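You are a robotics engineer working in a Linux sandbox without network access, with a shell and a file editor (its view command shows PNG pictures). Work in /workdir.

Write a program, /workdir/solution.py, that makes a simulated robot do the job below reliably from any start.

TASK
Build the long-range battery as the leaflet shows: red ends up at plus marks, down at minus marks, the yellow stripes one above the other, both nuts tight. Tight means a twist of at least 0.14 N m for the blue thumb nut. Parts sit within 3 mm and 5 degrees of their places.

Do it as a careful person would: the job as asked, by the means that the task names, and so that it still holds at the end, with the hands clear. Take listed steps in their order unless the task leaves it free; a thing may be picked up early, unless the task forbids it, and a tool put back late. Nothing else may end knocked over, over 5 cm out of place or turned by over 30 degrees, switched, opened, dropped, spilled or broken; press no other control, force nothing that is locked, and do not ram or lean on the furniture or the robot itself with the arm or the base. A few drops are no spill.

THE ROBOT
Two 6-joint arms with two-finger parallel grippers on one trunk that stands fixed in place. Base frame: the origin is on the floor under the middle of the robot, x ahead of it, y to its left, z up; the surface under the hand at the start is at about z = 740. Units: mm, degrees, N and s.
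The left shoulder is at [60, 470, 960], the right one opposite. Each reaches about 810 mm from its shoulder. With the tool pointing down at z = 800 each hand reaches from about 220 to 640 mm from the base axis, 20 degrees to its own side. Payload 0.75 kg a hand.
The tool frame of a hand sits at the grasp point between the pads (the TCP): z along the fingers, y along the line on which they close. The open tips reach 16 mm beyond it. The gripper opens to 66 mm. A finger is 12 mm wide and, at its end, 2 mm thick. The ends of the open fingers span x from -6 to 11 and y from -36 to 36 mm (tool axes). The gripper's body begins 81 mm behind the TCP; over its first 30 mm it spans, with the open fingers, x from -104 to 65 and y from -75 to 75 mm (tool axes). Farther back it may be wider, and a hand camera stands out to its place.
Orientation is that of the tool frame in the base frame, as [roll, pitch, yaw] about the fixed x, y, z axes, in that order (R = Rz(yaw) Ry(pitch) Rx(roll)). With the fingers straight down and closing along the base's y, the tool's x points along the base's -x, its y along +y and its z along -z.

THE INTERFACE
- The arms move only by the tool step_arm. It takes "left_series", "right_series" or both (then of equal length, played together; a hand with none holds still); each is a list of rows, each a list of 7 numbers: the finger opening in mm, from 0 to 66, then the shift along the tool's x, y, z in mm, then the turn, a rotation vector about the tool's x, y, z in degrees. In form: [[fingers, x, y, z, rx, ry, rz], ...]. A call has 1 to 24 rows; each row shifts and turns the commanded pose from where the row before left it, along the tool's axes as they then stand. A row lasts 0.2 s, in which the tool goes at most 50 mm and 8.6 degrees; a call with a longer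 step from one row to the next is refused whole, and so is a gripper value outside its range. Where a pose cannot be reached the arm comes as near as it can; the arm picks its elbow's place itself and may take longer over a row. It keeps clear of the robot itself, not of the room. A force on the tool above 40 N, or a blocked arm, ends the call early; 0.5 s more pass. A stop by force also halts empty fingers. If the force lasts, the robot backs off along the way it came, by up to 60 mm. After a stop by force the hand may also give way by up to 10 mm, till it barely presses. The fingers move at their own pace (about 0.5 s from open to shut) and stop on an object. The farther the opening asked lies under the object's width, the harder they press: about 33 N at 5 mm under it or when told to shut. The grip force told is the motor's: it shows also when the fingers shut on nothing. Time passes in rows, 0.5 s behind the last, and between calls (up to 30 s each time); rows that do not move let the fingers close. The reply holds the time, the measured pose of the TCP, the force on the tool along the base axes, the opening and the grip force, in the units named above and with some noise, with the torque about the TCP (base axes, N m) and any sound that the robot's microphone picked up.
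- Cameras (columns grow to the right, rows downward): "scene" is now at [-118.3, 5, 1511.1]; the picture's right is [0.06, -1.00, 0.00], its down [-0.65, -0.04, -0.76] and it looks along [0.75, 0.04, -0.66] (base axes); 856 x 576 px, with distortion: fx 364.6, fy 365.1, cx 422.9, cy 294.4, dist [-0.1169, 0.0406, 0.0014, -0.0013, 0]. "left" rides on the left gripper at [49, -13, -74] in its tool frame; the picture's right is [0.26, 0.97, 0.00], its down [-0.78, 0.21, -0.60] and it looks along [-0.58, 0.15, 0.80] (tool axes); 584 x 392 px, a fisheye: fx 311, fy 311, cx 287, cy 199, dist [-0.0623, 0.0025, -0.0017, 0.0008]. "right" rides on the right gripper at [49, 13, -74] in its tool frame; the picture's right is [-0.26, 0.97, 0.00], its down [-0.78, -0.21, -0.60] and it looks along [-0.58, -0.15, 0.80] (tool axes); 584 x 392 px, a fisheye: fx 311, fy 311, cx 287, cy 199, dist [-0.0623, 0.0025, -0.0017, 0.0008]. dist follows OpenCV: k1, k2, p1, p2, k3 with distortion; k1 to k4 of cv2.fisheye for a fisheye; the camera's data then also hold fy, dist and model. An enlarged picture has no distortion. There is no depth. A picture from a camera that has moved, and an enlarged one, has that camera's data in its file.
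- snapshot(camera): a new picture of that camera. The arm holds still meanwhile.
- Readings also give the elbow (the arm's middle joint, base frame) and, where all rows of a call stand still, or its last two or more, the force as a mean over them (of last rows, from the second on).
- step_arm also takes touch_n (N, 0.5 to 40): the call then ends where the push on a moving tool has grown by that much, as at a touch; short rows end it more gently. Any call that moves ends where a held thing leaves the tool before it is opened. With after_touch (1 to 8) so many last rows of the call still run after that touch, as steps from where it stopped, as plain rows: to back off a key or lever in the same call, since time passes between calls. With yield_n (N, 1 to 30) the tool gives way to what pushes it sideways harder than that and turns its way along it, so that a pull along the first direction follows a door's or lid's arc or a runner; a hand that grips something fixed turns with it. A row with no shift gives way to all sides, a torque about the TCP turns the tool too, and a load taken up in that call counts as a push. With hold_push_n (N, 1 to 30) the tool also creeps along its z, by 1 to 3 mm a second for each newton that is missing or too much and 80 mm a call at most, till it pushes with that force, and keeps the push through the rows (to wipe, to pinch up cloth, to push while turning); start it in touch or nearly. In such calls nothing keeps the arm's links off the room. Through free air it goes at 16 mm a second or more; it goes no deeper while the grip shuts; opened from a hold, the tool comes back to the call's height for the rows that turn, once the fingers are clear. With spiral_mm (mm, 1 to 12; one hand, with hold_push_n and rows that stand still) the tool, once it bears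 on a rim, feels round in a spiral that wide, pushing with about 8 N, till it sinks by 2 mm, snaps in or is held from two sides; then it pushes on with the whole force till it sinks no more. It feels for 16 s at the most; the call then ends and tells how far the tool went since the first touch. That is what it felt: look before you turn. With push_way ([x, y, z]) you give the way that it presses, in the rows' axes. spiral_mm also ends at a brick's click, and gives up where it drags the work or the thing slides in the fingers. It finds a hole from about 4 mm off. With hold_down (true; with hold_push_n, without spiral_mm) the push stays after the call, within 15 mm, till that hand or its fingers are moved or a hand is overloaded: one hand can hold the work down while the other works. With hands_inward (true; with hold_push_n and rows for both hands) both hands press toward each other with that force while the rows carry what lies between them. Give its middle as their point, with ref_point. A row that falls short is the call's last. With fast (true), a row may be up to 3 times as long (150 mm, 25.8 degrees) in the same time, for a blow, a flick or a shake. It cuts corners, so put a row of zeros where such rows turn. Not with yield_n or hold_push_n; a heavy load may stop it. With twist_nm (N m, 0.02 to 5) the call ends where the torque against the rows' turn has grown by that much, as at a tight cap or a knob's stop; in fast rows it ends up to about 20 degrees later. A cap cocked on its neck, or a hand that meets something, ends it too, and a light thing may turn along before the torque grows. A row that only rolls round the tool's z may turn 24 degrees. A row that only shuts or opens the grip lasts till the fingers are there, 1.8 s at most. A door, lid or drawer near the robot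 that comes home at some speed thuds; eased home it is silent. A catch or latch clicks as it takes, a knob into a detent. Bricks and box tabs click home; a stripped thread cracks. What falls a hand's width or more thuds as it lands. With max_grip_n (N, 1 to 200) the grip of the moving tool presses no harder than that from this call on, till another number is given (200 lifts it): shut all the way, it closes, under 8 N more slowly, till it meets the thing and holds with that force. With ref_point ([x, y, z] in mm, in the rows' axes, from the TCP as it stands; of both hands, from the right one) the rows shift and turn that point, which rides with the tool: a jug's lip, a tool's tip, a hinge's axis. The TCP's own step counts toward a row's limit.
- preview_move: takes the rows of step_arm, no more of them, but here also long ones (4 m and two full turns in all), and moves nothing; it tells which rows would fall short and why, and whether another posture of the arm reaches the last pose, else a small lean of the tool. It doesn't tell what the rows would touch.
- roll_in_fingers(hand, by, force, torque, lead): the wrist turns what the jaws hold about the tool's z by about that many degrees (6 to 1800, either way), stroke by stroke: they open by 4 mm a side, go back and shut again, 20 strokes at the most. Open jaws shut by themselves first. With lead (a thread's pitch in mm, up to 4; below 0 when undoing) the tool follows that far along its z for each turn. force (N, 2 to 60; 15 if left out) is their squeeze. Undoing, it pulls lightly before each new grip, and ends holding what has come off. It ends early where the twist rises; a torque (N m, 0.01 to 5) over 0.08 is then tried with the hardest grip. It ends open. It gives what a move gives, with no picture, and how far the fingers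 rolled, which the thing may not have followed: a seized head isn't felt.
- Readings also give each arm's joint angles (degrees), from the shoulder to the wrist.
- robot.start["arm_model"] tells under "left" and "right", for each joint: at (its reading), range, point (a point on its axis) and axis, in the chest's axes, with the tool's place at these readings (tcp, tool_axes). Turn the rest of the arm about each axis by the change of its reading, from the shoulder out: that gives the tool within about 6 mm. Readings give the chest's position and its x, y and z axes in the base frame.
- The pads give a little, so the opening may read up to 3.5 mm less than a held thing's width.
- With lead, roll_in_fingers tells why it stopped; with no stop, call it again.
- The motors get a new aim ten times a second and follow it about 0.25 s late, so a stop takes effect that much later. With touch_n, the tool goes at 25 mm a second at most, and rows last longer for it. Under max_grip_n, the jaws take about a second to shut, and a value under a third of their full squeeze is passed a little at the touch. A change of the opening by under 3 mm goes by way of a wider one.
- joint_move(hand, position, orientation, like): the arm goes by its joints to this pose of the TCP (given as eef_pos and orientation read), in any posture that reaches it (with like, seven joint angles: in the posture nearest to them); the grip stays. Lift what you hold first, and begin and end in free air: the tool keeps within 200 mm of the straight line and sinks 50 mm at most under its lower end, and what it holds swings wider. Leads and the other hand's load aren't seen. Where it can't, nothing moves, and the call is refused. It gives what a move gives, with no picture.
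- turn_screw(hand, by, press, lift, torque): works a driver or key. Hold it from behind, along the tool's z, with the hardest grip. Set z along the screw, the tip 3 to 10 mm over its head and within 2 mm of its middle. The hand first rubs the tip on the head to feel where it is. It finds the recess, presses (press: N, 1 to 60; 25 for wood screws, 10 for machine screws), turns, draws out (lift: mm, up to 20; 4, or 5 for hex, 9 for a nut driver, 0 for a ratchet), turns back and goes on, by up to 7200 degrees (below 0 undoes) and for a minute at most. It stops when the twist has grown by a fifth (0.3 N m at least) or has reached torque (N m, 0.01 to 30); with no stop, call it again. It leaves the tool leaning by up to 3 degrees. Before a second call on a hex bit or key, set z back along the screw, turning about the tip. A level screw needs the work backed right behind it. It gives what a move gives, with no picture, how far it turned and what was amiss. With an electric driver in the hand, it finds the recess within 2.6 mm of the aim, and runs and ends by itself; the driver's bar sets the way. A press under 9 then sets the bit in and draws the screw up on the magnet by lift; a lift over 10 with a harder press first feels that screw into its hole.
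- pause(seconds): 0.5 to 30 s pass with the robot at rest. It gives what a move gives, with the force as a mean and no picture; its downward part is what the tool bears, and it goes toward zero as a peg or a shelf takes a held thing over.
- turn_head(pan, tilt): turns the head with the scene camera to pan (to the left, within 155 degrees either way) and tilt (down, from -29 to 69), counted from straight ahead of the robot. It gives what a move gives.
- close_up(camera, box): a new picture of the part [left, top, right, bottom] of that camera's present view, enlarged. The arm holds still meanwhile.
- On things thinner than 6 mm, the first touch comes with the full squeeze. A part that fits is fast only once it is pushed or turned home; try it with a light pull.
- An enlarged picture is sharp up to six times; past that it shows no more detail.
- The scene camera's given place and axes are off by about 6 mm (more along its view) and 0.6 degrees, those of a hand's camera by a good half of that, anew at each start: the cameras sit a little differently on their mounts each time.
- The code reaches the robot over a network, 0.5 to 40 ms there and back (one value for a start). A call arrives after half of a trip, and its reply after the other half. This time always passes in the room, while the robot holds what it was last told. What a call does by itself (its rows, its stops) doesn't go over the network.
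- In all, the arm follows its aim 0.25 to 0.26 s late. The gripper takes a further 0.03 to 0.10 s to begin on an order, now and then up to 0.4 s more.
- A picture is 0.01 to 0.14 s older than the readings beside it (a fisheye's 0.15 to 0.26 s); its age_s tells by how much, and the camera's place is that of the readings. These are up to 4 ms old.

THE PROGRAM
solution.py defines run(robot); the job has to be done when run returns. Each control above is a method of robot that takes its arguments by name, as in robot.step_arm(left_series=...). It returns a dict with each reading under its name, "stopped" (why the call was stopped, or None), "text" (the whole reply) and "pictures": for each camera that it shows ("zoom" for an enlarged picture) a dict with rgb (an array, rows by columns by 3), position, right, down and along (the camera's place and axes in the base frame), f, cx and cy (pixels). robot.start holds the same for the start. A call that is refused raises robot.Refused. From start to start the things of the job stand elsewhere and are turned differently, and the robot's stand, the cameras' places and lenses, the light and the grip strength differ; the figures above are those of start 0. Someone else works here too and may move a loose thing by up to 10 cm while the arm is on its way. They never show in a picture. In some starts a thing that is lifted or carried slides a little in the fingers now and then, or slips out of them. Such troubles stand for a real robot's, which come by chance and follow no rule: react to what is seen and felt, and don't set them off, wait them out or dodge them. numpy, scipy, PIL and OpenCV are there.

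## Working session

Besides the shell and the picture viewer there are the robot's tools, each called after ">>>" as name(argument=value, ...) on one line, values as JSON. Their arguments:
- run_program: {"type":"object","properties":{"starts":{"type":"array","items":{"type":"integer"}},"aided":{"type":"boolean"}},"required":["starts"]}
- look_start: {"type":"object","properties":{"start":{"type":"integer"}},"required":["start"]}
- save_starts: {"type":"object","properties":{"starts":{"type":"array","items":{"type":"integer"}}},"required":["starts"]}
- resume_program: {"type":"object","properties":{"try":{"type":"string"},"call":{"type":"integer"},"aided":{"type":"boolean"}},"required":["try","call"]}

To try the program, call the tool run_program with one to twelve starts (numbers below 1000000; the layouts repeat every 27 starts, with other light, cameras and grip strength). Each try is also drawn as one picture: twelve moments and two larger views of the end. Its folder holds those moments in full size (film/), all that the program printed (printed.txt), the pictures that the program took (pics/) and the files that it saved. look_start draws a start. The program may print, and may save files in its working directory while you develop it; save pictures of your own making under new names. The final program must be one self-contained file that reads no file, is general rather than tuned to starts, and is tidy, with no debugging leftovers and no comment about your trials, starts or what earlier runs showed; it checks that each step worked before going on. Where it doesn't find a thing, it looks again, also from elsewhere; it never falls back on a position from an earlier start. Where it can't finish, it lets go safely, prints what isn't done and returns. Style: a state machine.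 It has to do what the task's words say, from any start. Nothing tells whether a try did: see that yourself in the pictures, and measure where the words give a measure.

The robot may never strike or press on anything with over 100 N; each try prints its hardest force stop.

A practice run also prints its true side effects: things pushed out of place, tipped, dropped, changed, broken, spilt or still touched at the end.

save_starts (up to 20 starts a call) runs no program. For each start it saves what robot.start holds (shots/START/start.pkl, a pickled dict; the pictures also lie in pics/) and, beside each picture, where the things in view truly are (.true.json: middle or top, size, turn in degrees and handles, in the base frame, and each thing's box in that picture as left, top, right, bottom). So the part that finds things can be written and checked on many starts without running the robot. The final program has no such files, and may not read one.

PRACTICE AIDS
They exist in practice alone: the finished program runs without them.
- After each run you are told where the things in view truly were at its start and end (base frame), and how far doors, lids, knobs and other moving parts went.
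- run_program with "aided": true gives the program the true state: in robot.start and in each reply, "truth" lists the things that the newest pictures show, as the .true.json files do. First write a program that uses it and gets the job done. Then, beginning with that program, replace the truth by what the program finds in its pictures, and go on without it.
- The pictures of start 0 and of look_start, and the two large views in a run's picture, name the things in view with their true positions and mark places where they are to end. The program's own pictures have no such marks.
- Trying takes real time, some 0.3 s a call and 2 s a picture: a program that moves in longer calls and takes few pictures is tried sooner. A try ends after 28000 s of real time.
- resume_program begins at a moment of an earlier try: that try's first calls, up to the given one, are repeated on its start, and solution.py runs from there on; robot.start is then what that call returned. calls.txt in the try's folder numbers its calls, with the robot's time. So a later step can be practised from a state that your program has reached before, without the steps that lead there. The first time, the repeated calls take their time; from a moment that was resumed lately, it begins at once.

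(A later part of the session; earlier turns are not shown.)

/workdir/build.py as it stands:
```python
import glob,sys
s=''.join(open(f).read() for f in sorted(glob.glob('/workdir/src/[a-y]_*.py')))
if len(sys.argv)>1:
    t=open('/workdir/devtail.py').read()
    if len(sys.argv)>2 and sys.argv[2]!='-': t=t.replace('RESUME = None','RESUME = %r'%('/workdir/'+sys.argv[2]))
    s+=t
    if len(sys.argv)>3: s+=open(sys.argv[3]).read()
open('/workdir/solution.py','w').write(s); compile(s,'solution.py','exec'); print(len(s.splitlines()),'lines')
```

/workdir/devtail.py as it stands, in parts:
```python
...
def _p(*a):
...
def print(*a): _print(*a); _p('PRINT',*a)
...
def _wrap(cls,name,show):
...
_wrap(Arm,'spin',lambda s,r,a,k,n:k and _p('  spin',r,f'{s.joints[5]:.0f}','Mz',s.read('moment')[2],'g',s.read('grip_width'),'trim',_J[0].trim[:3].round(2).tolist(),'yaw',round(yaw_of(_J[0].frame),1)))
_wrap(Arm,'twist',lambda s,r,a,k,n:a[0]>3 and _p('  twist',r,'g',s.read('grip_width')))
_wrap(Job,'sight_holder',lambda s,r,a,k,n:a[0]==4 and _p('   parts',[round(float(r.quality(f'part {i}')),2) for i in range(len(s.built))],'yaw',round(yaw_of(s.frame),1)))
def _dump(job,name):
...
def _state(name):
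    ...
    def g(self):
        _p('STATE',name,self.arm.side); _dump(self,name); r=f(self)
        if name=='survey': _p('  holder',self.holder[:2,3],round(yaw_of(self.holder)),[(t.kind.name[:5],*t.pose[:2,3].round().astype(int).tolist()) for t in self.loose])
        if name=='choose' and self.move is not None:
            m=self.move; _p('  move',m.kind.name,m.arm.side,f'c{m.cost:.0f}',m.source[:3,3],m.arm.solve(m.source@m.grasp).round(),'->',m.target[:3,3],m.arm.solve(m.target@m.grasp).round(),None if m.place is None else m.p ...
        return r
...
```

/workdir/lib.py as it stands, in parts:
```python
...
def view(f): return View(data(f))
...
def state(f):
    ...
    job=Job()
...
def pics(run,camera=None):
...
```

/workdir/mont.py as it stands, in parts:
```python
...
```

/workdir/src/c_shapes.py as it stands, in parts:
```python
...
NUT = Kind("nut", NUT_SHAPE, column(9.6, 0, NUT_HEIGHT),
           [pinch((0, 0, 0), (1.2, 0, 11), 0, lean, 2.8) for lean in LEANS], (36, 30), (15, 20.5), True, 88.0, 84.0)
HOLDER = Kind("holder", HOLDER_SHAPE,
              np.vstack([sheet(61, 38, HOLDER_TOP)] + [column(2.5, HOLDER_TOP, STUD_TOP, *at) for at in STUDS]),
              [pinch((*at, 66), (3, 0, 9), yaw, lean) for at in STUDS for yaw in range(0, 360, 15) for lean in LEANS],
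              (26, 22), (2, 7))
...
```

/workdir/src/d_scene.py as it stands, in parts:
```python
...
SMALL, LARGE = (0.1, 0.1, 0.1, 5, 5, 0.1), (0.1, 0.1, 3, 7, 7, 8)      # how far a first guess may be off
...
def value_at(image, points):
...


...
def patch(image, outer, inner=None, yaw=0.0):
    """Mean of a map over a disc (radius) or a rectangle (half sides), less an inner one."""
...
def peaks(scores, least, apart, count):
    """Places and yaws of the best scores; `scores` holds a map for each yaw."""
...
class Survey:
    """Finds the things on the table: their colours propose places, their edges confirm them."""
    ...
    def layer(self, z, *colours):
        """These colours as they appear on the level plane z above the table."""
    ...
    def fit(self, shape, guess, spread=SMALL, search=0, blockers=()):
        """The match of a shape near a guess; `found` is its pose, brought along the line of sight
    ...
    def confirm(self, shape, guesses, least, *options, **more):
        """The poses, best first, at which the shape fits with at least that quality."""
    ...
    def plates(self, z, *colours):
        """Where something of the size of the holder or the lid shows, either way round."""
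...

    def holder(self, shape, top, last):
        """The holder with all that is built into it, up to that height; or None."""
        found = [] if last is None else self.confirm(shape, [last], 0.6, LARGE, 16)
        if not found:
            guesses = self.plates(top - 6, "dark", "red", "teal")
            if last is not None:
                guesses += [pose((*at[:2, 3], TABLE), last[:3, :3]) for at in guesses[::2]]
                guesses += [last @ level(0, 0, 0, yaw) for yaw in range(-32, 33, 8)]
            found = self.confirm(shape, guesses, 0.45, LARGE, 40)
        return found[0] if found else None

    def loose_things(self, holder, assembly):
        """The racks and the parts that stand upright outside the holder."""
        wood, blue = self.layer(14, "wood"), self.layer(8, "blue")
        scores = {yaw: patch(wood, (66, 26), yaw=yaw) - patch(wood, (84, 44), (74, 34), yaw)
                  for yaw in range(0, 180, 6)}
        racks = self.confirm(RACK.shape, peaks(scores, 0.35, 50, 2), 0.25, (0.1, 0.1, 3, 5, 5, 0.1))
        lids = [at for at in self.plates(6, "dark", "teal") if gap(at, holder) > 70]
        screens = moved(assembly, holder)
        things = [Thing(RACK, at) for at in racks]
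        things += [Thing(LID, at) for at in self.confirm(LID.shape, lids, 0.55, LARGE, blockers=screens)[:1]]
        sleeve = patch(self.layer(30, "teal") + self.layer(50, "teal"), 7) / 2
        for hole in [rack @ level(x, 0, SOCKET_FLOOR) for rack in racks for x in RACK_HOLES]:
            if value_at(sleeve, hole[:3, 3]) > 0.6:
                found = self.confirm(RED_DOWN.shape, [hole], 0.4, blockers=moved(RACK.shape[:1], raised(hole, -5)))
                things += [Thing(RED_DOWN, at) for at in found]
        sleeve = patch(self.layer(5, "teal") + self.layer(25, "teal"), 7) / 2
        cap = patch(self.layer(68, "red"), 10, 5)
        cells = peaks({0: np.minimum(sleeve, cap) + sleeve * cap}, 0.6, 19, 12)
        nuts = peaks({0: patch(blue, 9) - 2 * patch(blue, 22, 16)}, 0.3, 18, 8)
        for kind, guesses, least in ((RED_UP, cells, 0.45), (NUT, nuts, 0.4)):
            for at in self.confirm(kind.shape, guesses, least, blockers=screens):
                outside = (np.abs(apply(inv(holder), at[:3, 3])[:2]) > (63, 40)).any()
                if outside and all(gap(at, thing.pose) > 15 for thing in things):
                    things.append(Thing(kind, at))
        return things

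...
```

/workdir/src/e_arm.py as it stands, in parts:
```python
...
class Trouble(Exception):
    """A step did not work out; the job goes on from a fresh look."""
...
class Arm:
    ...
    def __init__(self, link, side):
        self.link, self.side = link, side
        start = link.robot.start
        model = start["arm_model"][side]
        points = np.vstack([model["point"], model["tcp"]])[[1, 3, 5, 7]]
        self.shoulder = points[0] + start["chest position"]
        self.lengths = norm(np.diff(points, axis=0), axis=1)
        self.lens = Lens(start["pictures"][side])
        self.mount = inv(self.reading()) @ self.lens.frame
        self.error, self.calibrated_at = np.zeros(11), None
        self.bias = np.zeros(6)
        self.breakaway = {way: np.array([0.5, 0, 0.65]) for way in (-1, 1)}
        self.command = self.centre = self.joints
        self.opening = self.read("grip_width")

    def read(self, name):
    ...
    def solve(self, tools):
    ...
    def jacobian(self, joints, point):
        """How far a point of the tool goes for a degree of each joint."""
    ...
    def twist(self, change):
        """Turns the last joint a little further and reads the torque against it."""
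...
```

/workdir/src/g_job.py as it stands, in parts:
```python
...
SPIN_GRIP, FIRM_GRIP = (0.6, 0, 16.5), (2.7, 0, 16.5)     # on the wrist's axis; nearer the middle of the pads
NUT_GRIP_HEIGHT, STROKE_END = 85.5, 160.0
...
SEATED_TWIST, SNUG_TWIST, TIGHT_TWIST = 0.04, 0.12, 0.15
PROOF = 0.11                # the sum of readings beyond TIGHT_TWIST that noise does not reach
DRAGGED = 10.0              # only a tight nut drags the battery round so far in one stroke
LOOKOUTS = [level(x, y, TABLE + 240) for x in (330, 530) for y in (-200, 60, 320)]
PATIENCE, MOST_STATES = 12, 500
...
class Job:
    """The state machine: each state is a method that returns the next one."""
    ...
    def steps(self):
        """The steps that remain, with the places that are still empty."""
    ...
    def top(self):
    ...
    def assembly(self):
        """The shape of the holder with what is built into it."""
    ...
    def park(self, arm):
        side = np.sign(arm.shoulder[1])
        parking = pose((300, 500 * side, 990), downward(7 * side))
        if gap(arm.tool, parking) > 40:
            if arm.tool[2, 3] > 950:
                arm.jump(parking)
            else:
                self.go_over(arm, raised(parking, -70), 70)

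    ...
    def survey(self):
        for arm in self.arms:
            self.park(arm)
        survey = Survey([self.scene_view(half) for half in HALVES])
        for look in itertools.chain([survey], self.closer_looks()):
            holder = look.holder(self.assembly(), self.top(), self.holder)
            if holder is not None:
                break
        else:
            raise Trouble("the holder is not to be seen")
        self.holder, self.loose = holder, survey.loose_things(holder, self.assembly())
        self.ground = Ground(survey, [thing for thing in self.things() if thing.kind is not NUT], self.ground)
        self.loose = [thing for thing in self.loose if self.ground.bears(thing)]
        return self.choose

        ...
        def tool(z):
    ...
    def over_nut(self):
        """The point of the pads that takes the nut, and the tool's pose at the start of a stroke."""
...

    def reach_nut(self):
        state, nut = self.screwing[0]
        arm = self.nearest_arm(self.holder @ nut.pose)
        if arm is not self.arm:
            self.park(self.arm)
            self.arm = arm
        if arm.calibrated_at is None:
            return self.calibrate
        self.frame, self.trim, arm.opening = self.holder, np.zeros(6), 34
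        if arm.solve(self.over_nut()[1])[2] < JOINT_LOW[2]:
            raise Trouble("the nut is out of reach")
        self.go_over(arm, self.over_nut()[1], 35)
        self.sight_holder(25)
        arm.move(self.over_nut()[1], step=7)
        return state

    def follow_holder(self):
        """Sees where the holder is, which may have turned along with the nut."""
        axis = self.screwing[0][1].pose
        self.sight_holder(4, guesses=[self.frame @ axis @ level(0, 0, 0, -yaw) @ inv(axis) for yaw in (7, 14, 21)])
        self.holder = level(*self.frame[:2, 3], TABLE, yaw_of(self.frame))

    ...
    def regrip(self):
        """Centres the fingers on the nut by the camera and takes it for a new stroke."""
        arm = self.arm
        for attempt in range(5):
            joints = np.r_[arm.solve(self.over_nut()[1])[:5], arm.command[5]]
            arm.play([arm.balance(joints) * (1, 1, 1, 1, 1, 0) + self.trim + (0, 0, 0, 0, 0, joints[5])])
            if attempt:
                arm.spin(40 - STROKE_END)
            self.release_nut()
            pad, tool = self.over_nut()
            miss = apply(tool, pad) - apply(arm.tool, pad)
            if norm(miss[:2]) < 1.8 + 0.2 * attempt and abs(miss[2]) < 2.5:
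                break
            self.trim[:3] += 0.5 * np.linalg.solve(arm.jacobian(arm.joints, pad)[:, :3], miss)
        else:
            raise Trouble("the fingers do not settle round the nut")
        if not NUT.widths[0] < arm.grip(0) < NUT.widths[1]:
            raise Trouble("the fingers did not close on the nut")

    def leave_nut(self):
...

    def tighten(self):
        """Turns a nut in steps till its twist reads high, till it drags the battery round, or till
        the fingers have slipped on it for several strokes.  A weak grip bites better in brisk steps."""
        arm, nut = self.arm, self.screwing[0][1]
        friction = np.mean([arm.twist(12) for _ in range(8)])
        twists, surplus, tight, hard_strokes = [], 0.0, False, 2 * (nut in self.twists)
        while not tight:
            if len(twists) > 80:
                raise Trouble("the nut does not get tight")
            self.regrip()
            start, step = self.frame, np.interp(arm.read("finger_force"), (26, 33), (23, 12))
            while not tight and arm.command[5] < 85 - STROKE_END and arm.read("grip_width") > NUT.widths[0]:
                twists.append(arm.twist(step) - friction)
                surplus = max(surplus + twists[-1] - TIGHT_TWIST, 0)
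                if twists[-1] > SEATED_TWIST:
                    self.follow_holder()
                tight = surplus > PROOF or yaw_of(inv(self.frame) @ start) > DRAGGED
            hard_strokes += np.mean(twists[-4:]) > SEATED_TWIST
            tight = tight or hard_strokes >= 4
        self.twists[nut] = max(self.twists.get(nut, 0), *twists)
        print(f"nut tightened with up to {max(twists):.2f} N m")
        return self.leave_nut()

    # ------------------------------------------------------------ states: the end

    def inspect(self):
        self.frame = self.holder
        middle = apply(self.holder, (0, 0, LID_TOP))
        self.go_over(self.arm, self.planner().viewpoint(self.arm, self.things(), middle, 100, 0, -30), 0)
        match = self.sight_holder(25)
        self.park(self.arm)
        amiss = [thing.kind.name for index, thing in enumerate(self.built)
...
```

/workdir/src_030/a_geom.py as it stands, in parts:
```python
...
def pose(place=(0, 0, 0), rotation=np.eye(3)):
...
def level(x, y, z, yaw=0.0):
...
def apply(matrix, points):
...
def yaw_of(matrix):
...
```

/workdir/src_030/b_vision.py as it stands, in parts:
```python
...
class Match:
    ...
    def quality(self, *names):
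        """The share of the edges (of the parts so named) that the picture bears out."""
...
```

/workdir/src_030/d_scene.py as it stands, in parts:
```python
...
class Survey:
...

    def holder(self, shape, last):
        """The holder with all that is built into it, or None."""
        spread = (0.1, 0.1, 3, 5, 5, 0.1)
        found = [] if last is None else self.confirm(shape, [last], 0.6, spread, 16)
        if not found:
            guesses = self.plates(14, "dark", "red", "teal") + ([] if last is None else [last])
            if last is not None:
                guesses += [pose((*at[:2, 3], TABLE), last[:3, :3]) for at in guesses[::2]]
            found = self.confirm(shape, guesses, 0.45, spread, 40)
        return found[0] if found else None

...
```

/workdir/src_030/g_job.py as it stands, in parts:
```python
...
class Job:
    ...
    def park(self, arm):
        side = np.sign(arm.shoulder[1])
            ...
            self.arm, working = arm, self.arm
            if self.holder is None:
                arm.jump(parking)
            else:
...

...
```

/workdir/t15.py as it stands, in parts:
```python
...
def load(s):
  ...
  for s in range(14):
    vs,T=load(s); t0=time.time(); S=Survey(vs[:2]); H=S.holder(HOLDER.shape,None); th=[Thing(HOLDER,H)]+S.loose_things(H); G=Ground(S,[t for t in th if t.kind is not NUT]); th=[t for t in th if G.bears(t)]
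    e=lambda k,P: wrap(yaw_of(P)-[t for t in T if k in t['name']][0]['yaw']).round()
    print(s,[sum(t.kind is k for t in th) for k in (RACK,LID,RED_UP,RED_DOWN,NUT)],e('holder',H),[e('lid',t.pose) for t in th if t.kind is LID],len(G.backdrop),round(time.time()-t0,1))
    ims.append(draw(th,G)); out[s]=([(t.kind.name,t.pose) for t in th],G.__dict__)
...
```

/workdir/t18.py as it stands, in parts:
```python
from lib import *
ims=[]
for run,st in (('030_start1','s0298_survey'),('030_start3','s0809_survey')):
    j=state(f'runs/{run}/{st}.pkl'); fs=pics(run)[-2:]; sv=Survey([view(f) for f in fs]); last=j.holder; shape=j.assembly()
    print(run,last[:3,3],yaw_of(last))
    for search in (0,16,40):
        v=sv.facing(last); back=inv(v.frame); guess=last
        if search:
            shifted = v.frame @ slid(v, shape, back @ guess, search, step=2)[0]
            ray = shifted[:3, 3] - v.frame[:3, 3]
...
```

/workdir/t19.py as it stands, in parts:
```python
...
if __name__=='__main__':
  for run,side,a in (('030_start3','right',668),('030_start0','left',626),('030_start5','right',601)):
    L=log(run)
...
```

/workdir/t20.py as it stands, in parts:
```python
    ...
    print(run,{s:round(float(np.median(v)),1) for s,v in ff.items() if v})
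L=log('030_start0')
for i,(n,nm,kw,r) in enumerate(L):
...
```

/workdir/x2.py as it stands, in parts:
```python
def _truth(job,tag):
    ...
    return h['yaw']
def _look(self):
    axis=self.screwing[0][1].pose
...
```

```bash
cd /workdir && python3 - <<'E'
s=open('src/g_job.py').read()
s=s.replace("            if arm.tool[2, 3] > 950:\n","            if self.holder is None:\n")
open('src/g_job.py','w').write(s)
s=open('t15.py').read()
s=s.replace("S.holder(HOLDER.shape,None)","S.holder(HOLDER.shape,20,None)").replace("S.loose_things(H)","S.loose_things(H,HOLDER.shape)").replace("is not NUT]);","is not NUT],None);")
s=s.replace("len(G.backdrop)","(H[:2,3]-[t for t in T if 'holder' in t['name']][0]['centre'][:2]).round(),round(S.fit(HOLDER.shape,H,LARGE).quality(),2)")
open('t15.py','w').write(s)
open('t18.py','w').write('''from lib import *
import time
for run,st in (('030_start1','s0298_survey'),('030_start3','s0809_survey')):
    j=state(f'runs/{run}/{st}.pkl'); fs=pics(run)[-2:]; sv=Survey([view(f) for f in fs]); last=j.holder; shape=j.assembly()
    print(run,last[:3,3],yaw_of(last))
    for l in (last,None,pose((60,50,0))@last@level(0,0,0,50)):
        t=time.time(); H=sv.holder(shape,81,l)
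        print(None if H is None else (H[:3,3],yaw_of(H),sv.fit(shape,H,LARGE).quality(),[(t.kind.name,t.pose[:2,3]) for t in sv.loose_things(H,shape)]),time.time()-t)
''')
E
python3 t15.py; python3 t18.py
```

```text
0 [2, 1, 3, 3, 2] 1.0 [np.float64(0.0)] [6. 6.] 0.9 2.5
1 [2, 1, 3, 3, 2] -0.0 [np.float64(-0.0)] [ 12. -19.] 0.93 2.5
2 [2, 1, 3, 3, 2] -1.0 [np.float64(-1.0)] [5. 3.] 0.93 2.5
3 [2, 1, 3, 3, 2] -0.0 [np.float64(-1.0)] [ 8. -2.] 0.93 2.5
4 [2, 1, 3, 3, 2] -0.0 [np.float64(0.0)] [11.  9.] 0.91 2.4
5 [2, 1, 3, 3, 2] 0.0 [np.float64(-0.0)] [0. 8.] 0.86 2.5
6 [2, 1, 3, 3, 2] 0.0 [np.float64(-0.0)] [3. 2.] 0.92 2.5
7 [2, 1, 3, 3, 2] -0.0 [np.float64(1.0)] [-1. -4.] 0.85 2.4
8 [2, 1, 3, 3, 2] 1.0 [np.float64(1.0)] [5. 3.] 0.9 2.4
9 [2, 1, 3, 3, 2] -0.0 [np.float64(-0.0)] [-5.  1.] 0.96 2.6
10 [2, 1, 3, 3, 2] -0.0 [np.float64(0.0)] [-10.   1.] 0.89 2.6
11 [2, 1, 3, 3, 2] -0.0 [np.float64(1.0)] [-1.  8.] 0.93 2.5
12 [2, 1, 3, 3, 2] 1.0 [np.float64(-0.0)] [-11.  -5.] 0.91 2.6
13 [2, 1, 3, 3, 2] -1.0 [np.float64(-1.0)] [10. -6.] 0.91 2.5
030_start1 [347.95 133.02 740.  ] -105.37970479747621
(array([348.41, 133.13, 740.  ]), np.float64(-105.3029280906286), np.float64(0.649025069637883), [('rack', array([362.96, -53.28])), ('rack', array([496.94, 183.69])), ('nut', array([ 562.62, -217.69])), ('nut', array([640.77, -89.96]))]) 1.456193208694458
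(array([348.28, 133.19, 740.  ]), np.float64(-105.11528083224165), np.float64(0.649025069637883), [('rack', array([362.96, -53.28])), ('rack', array([496.94, 183.69])), ('nut', array([ 562.62, -217.69])), ('nut', array([640.77, -89.96]))]) 2.6730005741119385
(array([348.28, 133.19, 740.  ]), np.float64(-105.11528083224165), np.float64(0.649025069637883), [('rack', array([362.96, -53.28])), ('rack', array([496.94, 183.69])), ('nut', array([ 562.62, -217.69])), ('nut', array([640.77, -89.96]))]) 3.6491124629974365
030_start3 [296.45  23.46 740.01] -94.27657866349671
(array([305.33,  -4.86, 740.01]), np.float64(-117.25685245320406), np.float64(0.7120418848167539), [('rack', array([520.05, 297.26])), ('rack', array([385.23, -93.23])), ('nut', array([ 775.17, -128.59]))]) 3.783188581466675
None 1.1377100944519043
None 2.5187458992004395
```

```bash
cd /workdir && cat > t21.py <<'E'
from lib import *
for run,st in (('030_start1','s0298_survey'),('030_start3','s0809_survey'),('030_start0','s0741_survey'),('030_start5','s0753_survey')):
    j=state(f'runs/{run}/{st}.pkl'); fs=[f for f in pics(run) if json.load(open(f+'.json'))['position'][2]>1300][-2:]; sv=Survey([view(f) for f in fs]); last=j.holder; shape=j.assembly()
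    H=sv.holder(shape,81,last); print(run,H[:2,3],yaw_of(H))
    for z in (75,81):
      for w in (1,0.5):
        inside, dark = sv.layer(z,"dark","red","teal"), sv.layer(z, "dark")
        scores = {yaw: patch(inside, (57, 34), yaw=yaw) - w*patch(dark, (80, 57), (68, 45), yaw) for yaw in range(0, 180, 6)}
        best=np.max(list(scores.values()),0)
        print('  ',z,w,[(p[:2,3].tolist(),round(yaw_of(p)),round(float(value_at(best,p[:3,3])),2)) for p in peaks(scores,0.2,70,4)])
E
python3 t21.py
```

```text
030_start1 [348.41 133.13] -105.3029280906286
   75 1 [([350.0, 128.0], 84, 0.79), ([712.0, 106.0], 84, 0.79), ([170.0, 514.0], 84, 0.76), ([704.0, -40.0], 84, 0.76)]
   75 0.5 [([694.0, -386.0], 6, 0.86), ([348.0, 128.0], 78, 0.86), ([686.0, -316.0], 6, 0.86), ([170.0, 514.0], 84, 0.85)]
   81 1 [([346.0, 128.0], 84, 0.79), ([704.0, 104.0], 84, 0.78), ([696.0, -42.0], 84, 0.76), ([686.0, -378.0], 6, 0.73)]
   81 0.5 [([686.0, -376.0], 6, 0.87), ([344.0, 128.0], 78, 0.86), ([678.0, -306.0], 6, 0.81), ([170.0, 508.0], 84, 0.81)]
030_start3 [305.33  -4.86] -117.25685245320406
   75 1 [([664.0, -58.0], 72, 0.81), ([686.0, -306.0], 6, 0.74), ([696.0, -378.0], 6, 0.74), ([702.0, 86.0], 60, 0.68)]
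   75 0.5 [([662.0, -56.0], 78, 0.88), ([696.0, -376.0], 6, 0.87), ([686.0, -304.0], 6, 0.87), ([294.0, 10.0], 150, 0.75)]
   81 1 [([658.0, -58.0], 72, 0.81), ([680.0, -306.0], 6, 0.74), ([688.0, -376.0], 6, 0.73), ([696.0, 86.0], 60, 0.68)]
   81 0.5 [([658.0, -60.0], 72, 0.88), ([680.0, -306.0], 6, 0.87), ([690.0, -376.0], 6, 0.86), ([292.0, 12.0], 156, 0.75)]
030_start0 [308.49 142.83] -110.14827918227006
   75 1 [([656.0, 34.0], 84, 0.77), ([682.0, -294.0], 6, 0.74), ([278.0, 112.0], 168, 0.73), ([688.0, 176.0], 24, 0.72)]
   75 0.5 [([682.0, -294.0], 6, 0.87), ([658.0, 34.0], 84, 0.86), ([692.0, -364.0], 6, 0.84), ([266.0, 132.0], 72, 0.81)]
   81 1 [([650.0, 34.0], 84, 0.77), ([674.0, -288.0], 6, 0.74), ([684.0, -358.0], 6, 0.74), ([274.0, 112.0], 168, 0.73)]
   81 0.5 [([676.0, -292.0], 6, 0.87), ([652.0, 34.0], 84, 0.85), ([684.0, -362.0], 6, 0.82), ([262.0, 132.0], 72, 0.81)]
030_start5 [332.07 -80.01] -158.24391121604546
   75 1 [([704.0, -96.0], 96, 0.86), ([710.0, 56.0], 78, 0.77), ([278.0, -72.0], 24, 0.7), ([692.0, -362.0], 6, 0.66)]
   75 0.5 [([704.0, -96.0], 96, 0.86), ([692.0, -362.0], 6, 0.83), ([686.0, -292.0], 6, 0.82), ([282.0, -72.0], 24, 0.81)]
   81 1 [([696.0, -94.0], 96, 0.85), ([704.0, 56.0], 78, 0.77), ([278.0, -80.0], 12, 0.69), ([684.0, -358.0], 6, 0.68)]
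   81 0.5 [([696.0, -94.0], 96, 0.85), ([684.0, -358.0], 6, 0.84), ([678.0, -288.0], 6, 0.83), ([276.0, -72.0], 24, 0.8)]
```

```bash
cd /workdir && python3 - <<'E'
s=open('src/d_scene.py').read()
a=s.index('    def holder(self'); b=s.index('    def loose_things')
s=s[:a]+'''    def holder(self, shape, last):
        """The holder with all that is built into it, or None."""
        found = [] if last is None else self.confirm(shape, [last], 0.6, LARGE, 16)
        if not found and last is not None:
            found = self.confirm(shape, [last @ level(0, 0, 0, yaw) for yaw in range(-48, 49, 6)], 0.55, LARGE, 110)
        found = found or self.confirm(shape, self.plates(14, "dark", "red", "teal"), 0.45, LARGE, 40)
        return found[0] if found else None

'''+s[b:]
open('src/d_scene.py','w').write(s)
s=open('src/g_job.py').read()
s=s.replace("look.holder(self.assembly(), self.top(), self.holder)","look.holder(self.assembly(), self.holder)")
open('src/g_job.py','w').write(s)
s=open('t15.py').read().replace("HOLDER.shape,20,None","HOLDER.shape,None"); open('t15.py','w').write(s)
open('t18.py','w').write('''from lib import *
import time
for run,st in (('030_start1','s0298_survey'),('030_start3','s0809_survey'),('030_start0','s0741_survey'),('030_start5','s0753_survey')):
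    j=state(f'runs/{run}/{st}.pkl'); fs=[f for f in pics(run) if json.load(open(f+'.json'))['position'][2]>1300][-2:]; sv=Survey([view(f) for f in fs]); last=j.holder; shape=j.assembly()
    print(run,last[:3,3],yaw_of(last))
    for l in (last,pose((60,50,0))@last@level(0,0,0,20),pose((20,-90,0))@last@level(0,0,0,-13)):
        t=time.time(); H=sv.holder(shape,l)
        print('  ',None if H is None else (H[:3,3],round(yaw_of(H),1),round(sv.fit(shape,H,LARGE).quality(),2),[(t.kind.name,t.pose[:2,3].round().tolist()) for t in sv.loose_things(H,shape)]),round(time.time()-t,1))
''')
E
python3 t18.py
```

```text
030_start1 [347.95 133.02 740.  ] -105.37970479747621
   (array([348.41, 133.13, 740.  ]), np.float64(-105.3), np.float64(0.65), [('rack', [363.0, -53.0]), ('rack', [497.0, 184.0]), ('nut', [563.0, -218.0]), ('nut', [641.0, -90.0])]) 1.4
   (array([348.16, 133.18, 740.  ]), np.float64(-104.8), np.float64(0.65), [('rack', [363.0, -53.0]), ('rack', [497.0, 184.0]), ('nut', [563.0, -218.0]), ('nut', [641.0, -90.0])]) 7.9
   (array([348.09, 133.44, 740.  ]), np.float64(-105.0), np.float64(0.65), [('rack', [363.0, -53.0]), ('rack', [497.0, 184.0]), ('nut', [563.0, -218.0]), ('nut', [641.0, -90.0])]) 7.5
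030_start3 [296.45  23.46 740.01] -94.27657866349671
   (array([305.35,  -4.84, 740.01]), np.float64(-117.1), np.float64(0.71), [('rack', [520.0, 297.0]), ('rack', [385.0, -93.0]), ('nut', [775.0, -129.0])]) 8.8
   (array([305.36,  -4.86, 740.01]), np.float64(-117.1), np.float64(0.71), [('rack', [520.0, 297.0]), ('rack', [385.0, -93.0]), ('nut', [775.0, -129.0])]) 8.3
   (array([305.32,  -4.85, 740.01]), np.float64(-117.4), np.float64(0.71), [('rack', [520.0, 297.0]), ('rack', [385.0, -93.0]), ('nut', [775.0, -129.0])]) 8.1
030_start0 [312.42 140.68 740.  ] -104.83183284350216
   (array([308.49, 142.83, 740.  ]), np.float64(-110.1), np.float64(0.71), [('rack', [350.0, -3.0]), ('rack', [383.0, 249.0]), ('nut', [779.0, -26.0]), ('nut', [784.0, 94.0])]) 1.6
   (array([308.5 , 142.82, 740.  ]), np.float64(-110.2), np.float64(0.71), [('rack', [350.0, -3.0]), ('rack', [383.0, 249.0]), ('nut', [779.0, -26.0]), ('nut', [784.0, 94.0])]) 8.2
   (array([308.57, 142.86, 740.  ]), np.float64(-110.2), np.float64(0.71), [('rack', [350.0, -3.0]), ('rack', [383.0, 249.0]), ('nut', [779.0, -26.0]), ('nut', [784.0, 94.0])]) 7.8
030_start5 [331.28 -78.34 740.  ] -156.98447870670321
   (array([332.07, -80.01, 740.  ]), np.float64(-158.2), np.float64(0.71), [('rack', [616.0, 175.0]), ('rack', [435.0, -44.0])]) 1.5
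   (array([332.08, -80.01, 740.  ]), np.float64(-158.3), np.float64(0.71), [('rack', [616.0, 175.0]), ('rack', [435.0, -44.0])]) 7.6
   (array([332.08, -80.01, 740.  ]), np.float64(-158.2), np.float64(0.71), [('rack', [616.0, 175.0]), ('rack', [435.0, -44.0])]) 7.4
```

```bash
cd /workdir && python3 - <<'E'
s=open('devtail.py').read()
s=s.replace("_wrap(Arm,'twist',lambda s,r,a,k,n:a[0]>3 and _p('  twist',r,'g',s.read('grip_width')))",
"""_wrap(Arm,'twist',lambda s,r,a,k,n:_p('  twist',r,'g',s.read('grip_width')))
def _miss(j):
    pad,tool=j.over_nut(); return j.arm.tool[:3,:3].T@(apply(tool,pad)-apply(j.arm.tool,pad))
_wrap(Job,'release_nut',lambda s,r,a,k,n:_p('   miss',_miss(s),'trim',s.trim[:3].round(2).tolist(),'holder',s.frame[:2,3],round(yaw_of(s.frame),1)))""")
s=s.replace("a[0]==4 and _p('   parts'","a[0]==6 and _p('   parts'")
s=s.replace("if name=='survey': _p(","if name in('survey','search'): _p(")
s=s.replace("if name=='choose' and self.move is not None:","if name=='choose' and r.__name__ in('fetch','carry','calibrate'):")
open('devtail.py','w').write(s)
s=open('x2.py').read()
s=s[:s.index('def _look')]+'''_load0=_load
def _load(job,f):
    _load0(job,f); job.over_place=False; job.missed=[]; job.twists={}; job.ground=None
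    job.screwing.append(job.screwing[0])
_wrap(Arm,'twist',lambda s,r,a,k,n:s.opening==0 and _truth(_J[0],'      '))
'''
open('x4.py','w').write(s)
E
python3 build.py dev runs/030_start3/s0668_tighten.pkl x4.py
```

```text
1802 lines
```

>>> resume_program(try="030_start3", call=668, aided=true)

```text
start 3: the program ran to its end; ended at 1304 s after 274 calls; force stops 0; side effects: none; picture: runs/033_start3/film.png
truly, at the start (base frame, mm): cell holder middle [548.0, 39.0, 784.0], turned -81.0 degrees; teal cell middle [347.0, -283.0, 775.0], turned -118.0 degrees; teal cell middle [364.0, -126.0, 780.0], turned -112.0 degrees; teal cell middle [399.0, 244.0, 775.0], turned -43.0 degrees; teal cell middle [396.0, -48.0, 780.0], turned -112.0 degrees; teal cell middle [505.0, 154.0, 775.0], turned -152.0 degrees; teal cell middle [521.0, 256.0, 780.0], turned -78.0 degrees; contact lid middle [692.0, 362.0, 751.0], turned -149.0 degrees; blue thumb nut middle [606.0, -155.0, 747.0], turned -146.0 degrees; blue thumb nut middle [471.0, -268.0, 747.0], turned -6.0 degrees; cell rack middle [380.0, -87.0, 750.0], turned -112.0 degrees
truly, at the end (base frame, mm): cell holder middle [312.0, 5.0, 784.0], turned -131.0 degrees; teal cell middle [312.0, -28.0, 779.0], turned -128.0 degrees; teal cell middle [312.0, 38.0, 779.0], turned -116.0 degrees; teal cell middle [296.0, 19.0, 779.0], turned 137.0 degrees; teal cell middle [279.0, 0.0, 779.0], turned 170.0 degrees; contact lid middle [312.0, 4.0, 825.0], turned -131.0 degrees; blue thumb nut middle [351.0, 36.0, 827.0], turned -62.0 degrees; blue thumb nut middle [286.0, -38.0, 827.0], turned 154.0 degrees; flight stack plate middle [403.0, -698.0, 751.0], turned -87.0 degrees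; cell rack middle [512.0, 297.0, 750.0], turned -79.0 degrees; blue motor arm middle [405.0, -781.0, 760.0], turned 4.0 degrees; red motor arm middle [400.0, -853.0, 760.0], turned 2.0 degrees
nut tightened with up to 0.19 N m
nut tightened with up to 0.13 N m
nut tightened with up to 0.17 N m
the battery is built
```

```bash
cd /workdir; d=$(ls -d runs/*_start3 | tail -1); echo $d; cut -c1-170 $d/dev.txt | grep -v "parts\|  spin\| see \|twist .* g 1"; grep " see " $d/dev.txt | awk '{print $5}' | tr '\n' ' '
```

```text
runs/033_start3
#1 t1044 STATE tighten right
#2 t1045   twist 0.06 g 34.5
#3 t1046   twist 0.11 g 34.5
#4 t1046   twist 0.07 g 34.5
#5 t1047   twist 0.07 g 34.5
#6 t1048   twist 0.11 g 34.5
#7 t1049   twist 0.05 g 34.5
#8 t1049   twist 0.04 g 34.5
#9 t1050   twist 0.06 g 34.5
#13 t1053    miss [-0.1 -1.6 -3.4] trim [0.0, 0.0, 0.0] holder [296.4  24.3] -94.7
#18 t1057    miss [ 0.7 -0.3 -2.8] trim [0.09, -0.22, 0.05] holder [296.   23.9] -94.7
#23 t1062    miss [ 0.9 -0.5 -2. ] trim [0.09, -0.38, 0.05] holder [296.2  24.3] -94.7
#24 t1063   grip 17.7 at [298.8 -28.1 839.6]
#26 t1064 [{'name': 'blue thumb nut', 'centre': [295.0, -25.0, 827.0], 'size': [19.0, 19.0, 14.0], 'yaw': -75.0, 'tilt': 0, 'foot_top_z': [820.0, 834.0]}, {'name': 'blue 
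#26 t1064        j6 -138 err 1.10 Mz 0.2 F [1.4, 3.1, -0.4] g 17.7 z 839.6 H [291.0, 25.0] -95.0 lid t 0 rel [20.0, 71.0]
#30 t1066        j6 -115 err 1.08 Mz 0.19 F [-1.3, -0.4, 0.0] g 17.7 z 839.7 H [290.0, 24.0] -96.0 lid t 0 rel [-2.0, 72.0]
#34 t1069        j6 -93 err 1.19 Mz 0.21 F [-0.6, 0.9, -0.3] g 17.7 z 839.9 H [290.0, 23.0] -97.0 lid t 0 rel [-23.0, 72.0]
#38 t1071        j6 -70 err 1.21 Mz 0.23 F [-1.4, 0.4, -0.6] g 17.7 z 839.8 H [290.0, 22.0] -98.0 lid t 0 rel [-44.0, 72.0]
#45 t1078    miss [-1.   2.1 -2.1] trim [0.09, -0.38, 0.05] holder [294.9  20.4] -98.1
#50 t1082    miss [ 0.9  1.1 -0.9] trim [-0.01, -0.63, 0.28] holder [294.9  20.3] -98.1
#51 t1084   grip 17.7 at [293.8 -32.4 840.5]
#53 t1085        j6 -138 err 0.83 Mz 0.21 F [1.4, 3.0, 0.2] g 17.7 z 840.7 H [290.0, 22.0] -99.0 lid t 0 rel [-59.0, 72.0]
#57 t1087        j6 -115 err 0.97 Mz 0.25 F [-0.3, 1.9, -0.7] g 17.5 z 840.7 H [290.0, 21.0] -99.0 lid t 0 rel [-61.0, 71.0]
#61 t1089        j6 -92 err 1.01 Mz 0.2 F [0.5, 4.6, 0.2] g 17.5 z 840.9 H [297.0, 17.0] -107.0 lid t 0 rel [-62.0, 71.0]
#65 t1092        j6 -69 err 1.08 Mz 0.26 F [0.3, 3.2, 0.2] g 17.5 z 840.9 H [305.0, 13.0] -118.0 lid t 0 rel [-68.0, 72.0]
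#67 t1092 PRINT nut tightened with up to 0.19 N m
#71 t1097    miss [-4.3  4.7 -0.1] trim [-0.01, -0.63, 0.28] holder [310.4  11.1] -117.6
#72 t1099 STATE reach_nut right
#82 t1123 STATE tighten left
#83 t1124   twist 0.1 g 33.8
#84 t1124   twist 0.05 g 33.8
#85 t1125   twist 0.15 g 33.8
#86 t1126   twist 0.1 g 33.8
#87 t1127   twist 0.04 g 33.8
#88 t1127   twist 0.07 g 33.8
#89 t1128   twist 0.13 g 33.8
#90 t1129   twist 0.08 g 33.8
#94 t1132    miss [ 0.8 -0.8 -3.3] trim [0.0, 0.0, 0.0] holder [309.9  10. ] -118.1
#99 t1136    miss [ 0.2 -0.6 -2.6] trim [0.03, -0.18, -0.02] holder [310.1  10.1] -118.1
#104 t1140    miss [ 0.9 -0.3 -1.5] trim [0.06, -0.35, 0.01] holder [310.3   9.9] -118.1
#105 t1142   grip 17.5 at [340.8  52.3 841.4]
#107 t1143        j6 -138 err 1.09 Mz 0.13 F [1.8, -2.5, 0.7] g 17.7 z 841.2 H [305.0, 13.0] -118.0 lid t 0 rel [-68.0, 72.0]
#109 t1143        j6 -116 err 1.33 Mz 0.21 F [2.2, -2.9, 0.4] g 17.5 z 841.4 H [305.0, 13.0] -118.0 lid t 0 rel [-68.0, 72.0]
#113 t1146        j6 -92 err 0.83 Mz 0.12 F [0.1, 1.6, 0.4] g 17.7 z 841.8 H [305.0, 13.0] -117.0 lid t 0 rel [-68.0, 71.0]
#115 t1146        j6 -70 err 1.14 Mz 0.18 F [2.1, -3.8, 0.2] g 17.5 z 841.9 H [305.0, 13.0] -117.0 lid t 0 rel [-68.0, 71.0]
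#122 t1153    miss [-0.3  2.8 -2.9] trim [0.06, -0.35, 0.01] holder [309.1  11.4] -117.0
#127 t1157    miss [ 0.4  1.  -1.9] trim [-0.09, -0.63, 0.22] holder [309.2  11.3] -117.0
#128 t1159   grip 17.5 at [339.   53.9 840.8]
#130 t1160        j6 -138 err 0.58 Mz 0.15 F [2.3, -1.4, -0.4] g 17.7 z 840.8 H [304.0, 14.0] -117.0 lid t 0 rel [-68.0, 71.0]
#134 t1162        j6 -116 err 0.88 Mz 0.13 F [3.8, -4.5, 0.5] g 17.5 z 841.0 H [304.0, 15.0] -116.0 lid t 0 rel [-69.0, 71.0]
#136 t1163        j6 -94 err 1.24 Mz 0.12 F [3.0, -3.4, 0.2] g 17.7 z 841.5 H [304.0, 15.0] -116.0 lid t 0 rel [-69.0, 70.0]
#138 t1164        j6 -72 err 1.39 Mz 0.19 F [1.7, -0.9, -0.4] g 17.5 z 841.4 H [303.0, 15.0] -116.0 lid t 0 rel [-68.0, 71.0]
#145 t1171    miss [ 0.3  1.1 -1.4] trim [-0.09, -0.63, 0.22] holder [307.6  13.4] -115.5
#146 t1173   grip 17.5 at [336.7  56.7 841.4]
#148 t1173        j6 -139 err 1.12 Mz 0.18 F [3.3, -1.7, 0.6] g 17.7 z 841.3 H [303.0, 16.0] -115.0 lid t 0 rel [-69.0, 70.0]
#152 t1176        j6 -116 err 0.51 Mz 0.18 F [4.2, -3.2, 0.4] g 17.5 z 841.4 H [302.0, 16.0] -115.0 lid t 0 rel [-69.0, 70.0]
#156 t1178        j6 -94 err 0.83 Mz 0.09 F [1.9, -0.6, 0.5] g 17.7 z 842.0 H [302.0, 17.0] -115.0 lid t 0 rel [-68.0, 71.0]
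#158 t1179        j6 -73 err 1.41 Mz 0.22 F [1.0, -1.1, 0.1] g 17.5 z 841.8 H [302.0, 17.0] -114.0 lid t 0 rel [-69.0, 70.0]
#165 t1186    miss [-0.5  1.1 -1.5] trim [-0.09, -0.63, 0.22] holder [306.1  15.2] -114.3
#166 t1188   grip 17.5 at [334.3  58.4 841.3]
#168 t1188        j6 -138 err 0.77 Mz 0.09 F [4.0, -6.2, 0.4] g 17.7 z 841.3 H [302.0, 17.0] -115.0 lid t 0 rel [-68.0, 70.0]
#170 t1189        j6 -115 err 0.77 Mz 0.22 F [2.7, -3.2, 0.0] g 17.5 z 841.6 H [301.0, 17.0] -115.0 lid t 0 rel [-68.0, 70.0]
#174 t1192        j6 -92 err 0.63 Mz 0.15 F [2.4, -1.1, 0.5] g 17.7 z 842.1 H [300.0, 18.0] -114.0 lid t 0 rel [-68.0, 70.0]
#178 t1194        j6 -69 err 0.86 Mz 0.22 F [2.6, -3.8, 0.1] g 17.5 z 842.1 H [300.0, 19.0] -114.0 lid t 0 rel [-68.0, 70.0]
#180 t1195 PRINT nut tightened with up to 0.13 N m
#184 t1200    miss [-3.5  2.7 -0.1] trim [-0.09, -0.63, 0.22] holder [304.5  16.9] -113.1
#185 t1202 STATE reach_nut left
#195 t1226 STATE tighten right
#196 t1227   twist 0.04 g 33.6
#197 t1228   twist 0.08 g 33.6
#198 t1229   twist 0.09 g 33.6
#199 t1229   twist 0.05 g 33.6
#200 t1230   twist 0.07 g 33.6
#201 t1231   twist 0.12 g 33.6
#202 t1232   twist 0.06 g 33.6
#203 t1232   twist 0.02 g 33.6
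#207 t1236    miss [ 0.7 -0.9 -3.1] trim [0.0, 0.0, 0.0] holder [304.3  18.3] -112.7
#212 t1240    miss [-0.4 -0.8 -2.7] trim [0.04, -0.17, -0.01] holder [304.3  18.2] -112.7
#217 t1244    miss [ 0.5 -0.2 -1.2] trim [0.09, -0.38, 0.08] holder [304.5  17.9] -112.6
#218 t1246   grip 17.7 at [291.6 -33.5 840.3]
#220 t1247        j6 -138 err 0.99 Mz 0.17 F [1.5, 2.8, 0.3] g 17.5 z 840.6 H [300.0, 19.0] -113.0 lid t 0 rel [-68.0, 70.0]
#224 t1249        j6 -115 err 1.18 Mz 0.24 F [-0.1, 1.9, -1.0] g 17.7 z 840.5 H [301.0, 18.0] -115.0 lid t 0 rel [-72.0, 69.0]
#228 t1252        j6 -92 err 1.01 Mz 0.21 F [0.3, 2.3, 0.1] g 17.7 z 840.9 H [302.0, 16.0] -117.0 lid t 0 rel [-72.0, 70.0]
#232 t1254        j6 -70 err 1.20 Mz 0.21 F [0.2, 3.2, 0.2] g 17.7 z 841.0 H [305.0, 12.0] -121.0 lid t 0 rel [-73.0, 70.0]
#239 t1260    miss [-0.8  3.3 -1.4] trim [0.09, -0.38, 0.08] holder [310.1  10.2] -120.9
#244 t1264    miss [ 1.4  0.7 -0.4] trim [-0.08, -0.58, 0.3] holder [310.   10.3] -120.9
#245 t1266   grip 17.5 at [289.3 -39.7 841.3]
#247 t1266        j6 -138 err 0.99 Mz 0.15 F [-0.3, 3.5, -0.4] g 17.7 z 841.4 H [305.0, 12.0] -121.0 lid t 0 rel [-74.0, 69.0]
#251 t1269        j6 -116 err 1.16 Mz 0.24 F [0.5, 4.6, 0.7] g 17.7 z 841.6 H [305.0, 11.0] -121.0 lid t 0 rel [-74.0, 69.0]
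#255 t1271        j6 -93 err 0.95 Mz 0.21 F [1.4, 3.8, -0.8] g 17.7 z 841.7 H [312.0, 5.0] -131.0 lid t 0 rel [-75.0, 69.0]
#257 t1272 PRINT nut tightened with up to 0.17 N m
#261 t1276    miss [-2.8  1.7  0.3] trim [-0.08, -0.58, 0.3] holder [317.4   3.3] -131.1
#262 t1278 STATE survey right
#268 t1291   holder [317.2   2.1] -131 [('rack', 520, 297), ('rack', 385, -93)]
#268 t1291 STATE choose right
#268 t1291 STATE inspect right
#274 t1304 PRINT the battery is built
q0.92 q0.94 q0.94 q0.84 q0.76 q0.76 q0.87 q0.94 q0.94 q0.83 q0.80 q0.83 q0.90 q0.90 q0.90 q0.73 q0.73 q0.75 q0.93 q0.92 q0.75 q0.75 q0.82 q0.92 q0.75 q0.83 q0.94 q0.92 q0.75 q0.95 q0.83 q0.88 q0.76 q0.91 q0.92 q0.92 q0.93 q0.89 q0.84 q0.77 q0.88 q0.90 q0.89 q0.92 q0.82 q0.81 q0.90 q0.81 
```

```bash
cd /workdir && python3 - <<'E'
s=open('src/g_job.py').read()
a=s.index('    def tighten(self'); b=s.index('    # ------------------------------------------------------------ states: the end')
s=s[:a]+'''    def tighten(self):
        """Turns a nut in steps till its twist reads high, till it drags the battery round, or till
        the fingers have long slipped on it.  A weak grip bites better in long, brisk steps."""
        arm, nut = self.arm, self.screwing[0][1]
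        friction = np.mean([arm.twist(12) for _ in range(8)])
        twists, surplus, tight = [], 0.0, False
        rest = SLIPPING_TURN / (2 if nut in self.twists else 1)
        while not tight:
            if len(twists) > 100:
                raise Trouble("the nut does not get tight")
            self.regrip()
            start, step = self.frame, np.interp(arm.read("finger_force"), (26, 32), (46, 12))
            while not tight and arm.command[5] + step < STROKE_END:
                twists.append(arm.twist(step) - friction)
                surplus = max(surplus + twists[-1] - TIGHT_TWIST, 0)
                if np.mean(twists[-3:]) > SEATED_TWIST:
                    rest -= step
                    self.follow_holder()
                tight = surplus > PROOF or yaw_of(inv(self.frame) @ start) > DRAGGED or rest < 0
                if arm.read("grip_width") < NUT.widths[0] or abs(self.nut_miss() @ arm.tool[:3, 0]) > 3:
                    break
        self.twists[nut] = max(self.twists.get(nut, 0), *twists)
        print(f"nut tightened with up to {max(twists):.2f} N m")
        return self.leave_nut()

'''+s[b:]
def rep(a,b):
    global s
    assert s.count(a)==1,a
    s=s.replace(a,b)
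rep('''DRAGGED = 10.0              # only a tight nut drags the battery round so far in one stroke
''','''DRAGGED = 14.0              # only a tight nut drags the battery round so far in one stroke
SLIPPING_TURN = 540.0       # far more than a seated nut can follow
''')
rep('''    def reach_nut(self):''','''    def nut_miss(self):
        """From the point of the pads that takes the nut to the nut."""
        pad, tool = self.over_nut()
        return apply(tool, pad) - apply(self.arm.tool, pad)

    def reach_nut(self):''')
rep('''            pad, tool = self.over_nut()
            miss = apply(tool, pad) - apply(arm.tool, pad)
            if norm(miss[:2]) < 1.8 + 0.2 * attempt and abs(miss[2]) < 2.5:
                break
            self.trim[:3] += 0.5 * np.linalg.solve(arm.jacobian(arm.joints, pad)[:, :3], miss)
''','''            miss = self.nut_miss()
            if norm(miss[:2]) < 1.8 + 0.2 * attempt and -2.5 < miss[2] < 3.5:
                break
            self.trim[:3] += 0.6 * np.linalg.solve(arm.jacobian(arm.joints, SPIN_GRIP)[:, :3], miss)
''')
rep("for yaw in (7, 14, 21)])","for yaw in (7, 14, 21, 28)])")
open('src/g_job.py','w').write(s)
s=open('x4.py').read()
s+='''_wrap(Job,'follow_holder',lambda s,r,a,k,n:s.arm.opening==0 and _p('        miss',_miss(s)))
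Job.survey=lambda s:None
'''
open('x4.py','w').write(s)
E
python3 build.py dev runs/030_start3/s0668_tighten.pkl x4.py
```

```text
1811 lines
```

>>> resume_program(try="030_start3", call=668, aided=true)

```text
start 3: the program ran to its end; ended at 1086 s after 51 calls; force stops 0; side effects: none; picture: runs/034_start3/film.png
truly, at the start (base frame, mm): cell holder middle [548.0, 39.0, 784.0], turned -81.0 degrees; teal cell middle [347.0, -283.0, 775.0], turned -118.0 degrees; teal cell middle [364.0, -126.0, 780.0], turned -112.0 degrees; teal cell middle [399.0, 244.0, 775.0], turned -43.0 degrees; teal cell middle [396.0, -48.0, 780.0], turned -112.0 degrees; teal cell middle [505.0, 154.0, 775.0], turned -152.0 degrees; teal cell middle [521.0, 256.0, 780.0], turned -78.0 degrees; contact lid middle [692.0, 362.0, 751.0], turned -149.0 degrees; blue thumb nut middle [606.0, -155.0, 747.0], turned -146.0 degrees; blue thumb nut middle [471.0, -268.0, 747.0], turned -6.0 degrees; cell rack middle [380.0, -87.0, 750.0], turned -112.0 degrees
truly, at the end (base frame, mm): cell holder middle [278.0, 39.0, 784.0], turned -117.0 degrees; teal cell middle [287.0, 7.0, 779.0], turned -113.0 degrees; teal cell middle [270.0, 71.0, 779.0], turned -101.0 degrees; teal cell middle [309.0, 52.0, 779.0], turned -100.0 degrees; teal cell middle [298.0, 29.0, 779.0], turned -102.0 degrees; teal cell middle [259.0, 48.0, 779.0], turned 151.0 degrees; teal cell middle [247.0, 26.0, 779.0], turned -176.0 degrees; contact lid middle [279.0, 38.0, 825.0], turned -117.0 degrees; blue thumb nut middle [309.0, 79.0, 827.0], turned -45.0 degrees; blue thumb nut middle [264.0, -9.0, 827.0], turned 166.0 degrees; cell rack middle [379.0, -89.0, 750.0],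 turned -112.0 degrees; cell rack middle [512.0, 297.0, 750.0], turned -79.0 degrees
tighten: the holder is not where it was
```

```bash
cd /workdir; d=$(ls -d runs/*_start3 | tail -1); echo $d; cut -c1-150 $d/dev.txt | grep -v "parts\|  spin\| see \|twist .* g "; grep " see " $d/dev.txt | awk '{print $5}' | tr '\n' ' '
```

```text
runs/034_start3
#1 t1044 STATE tighten right
#13 t1053    miss [ 0.1 -2.1 -3.5] trim [0.0, 0.0, 0.0] holder [296.4  24.3] -94.7
#18 t1058    miss [ 1.  -0.1 -2.8] trim [0.13, -0.25, 0.03] holder [296.4  24.3] -94.7
#19 t1060   grip 17.7 at [298.7 -27.9 839.1]
#21 t1061 [{'name': 'blue thumb nut', 'centre': [294.0, -25.0, 827.0], 'size': [19.0, 19.0, 14.0], 'yaw': -97.0, 'tilt': 0, 'foot_top_z': [820.0, 834.
#21 t1061        j6 -116 err 1.14 Mz 0.16 F [-0.4, -0.2, -0.9] g 17.7 z 838.9 H [290.0, 25.0] -96.0 lid t 0 rel [-1.0, 72.0]
#23 t1062         miss [ 0.9  0.1 -2.4]
#25 t1063        j6 -70 err 1.08 Mz 0.21 F [-0.7, 1.1, -0.1] g 17.7 z 839.1 H [290.0, 23.0] -98.0 lid t 0 rel [-44.0, 72.0]
#27 t1064         miss [ 1.1 -0.4 -2.8]
#29 t1066        j6 -25 err 1.01 Mz 0.18 F [-1.8, -2.4, 0.5] g 17.5 z 839.1 H [289.0, 23.0] -99.0 lid t 0 rel [-54.0, 72.0]
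#31 t1067         miss [-1.3 -0.6 -2. ]
#33 t1068        j6 21 err 0.96 Mz 0.13 F [-0.7, -0.9, -0.7] g 17.7 z 839.4 H [289.0, 23.0] -99.0 lid t 0 rel [-70.0, 72.0]
#35 t1070         miss [-1.2 -0.6 -1.6]
#37 t1071        j6 66 err 0.93 Mz 0.14 F [2.4, 2.5, 0.9] g 17.7 z 839.6 H [289.0, 23.0] -100.0 lid t 0 rel [-76.0, 72.0]
#39 t1072         miss [ 1.4 -0.3 -1.8]
#41 t1074        j6 112 err 0.90 Mz 0.17 F [0.6, 0.5, -0.2] g 17.2 z 839.1 H [290.0, 30.0] -105.0 lid t 0 rel [-77.0, 72.0]
#43 t1075         miss [ 1.6 -6.4 -1.9]
#44 t1075 !! step_arm stopped in row 2 (right hand): the held thing left the tool; the commanded pose is now the 
#45 t1077        j6 155 err 0.00 Mz -0.06 F [-1.1, -1.6, -0.2] g 0.0 z 839.4 H [293.0, 42.0] -105.0 lid t 0 rel [-77.0, 72.0]
#50 t1084 PRINT tighten: the holder is not where it was
#50 t1084 STATE recover right
q0.92 q0.93 q0.76 q0.87 q0.74 q0.81 q0.91 q0.45 q0.14 
```

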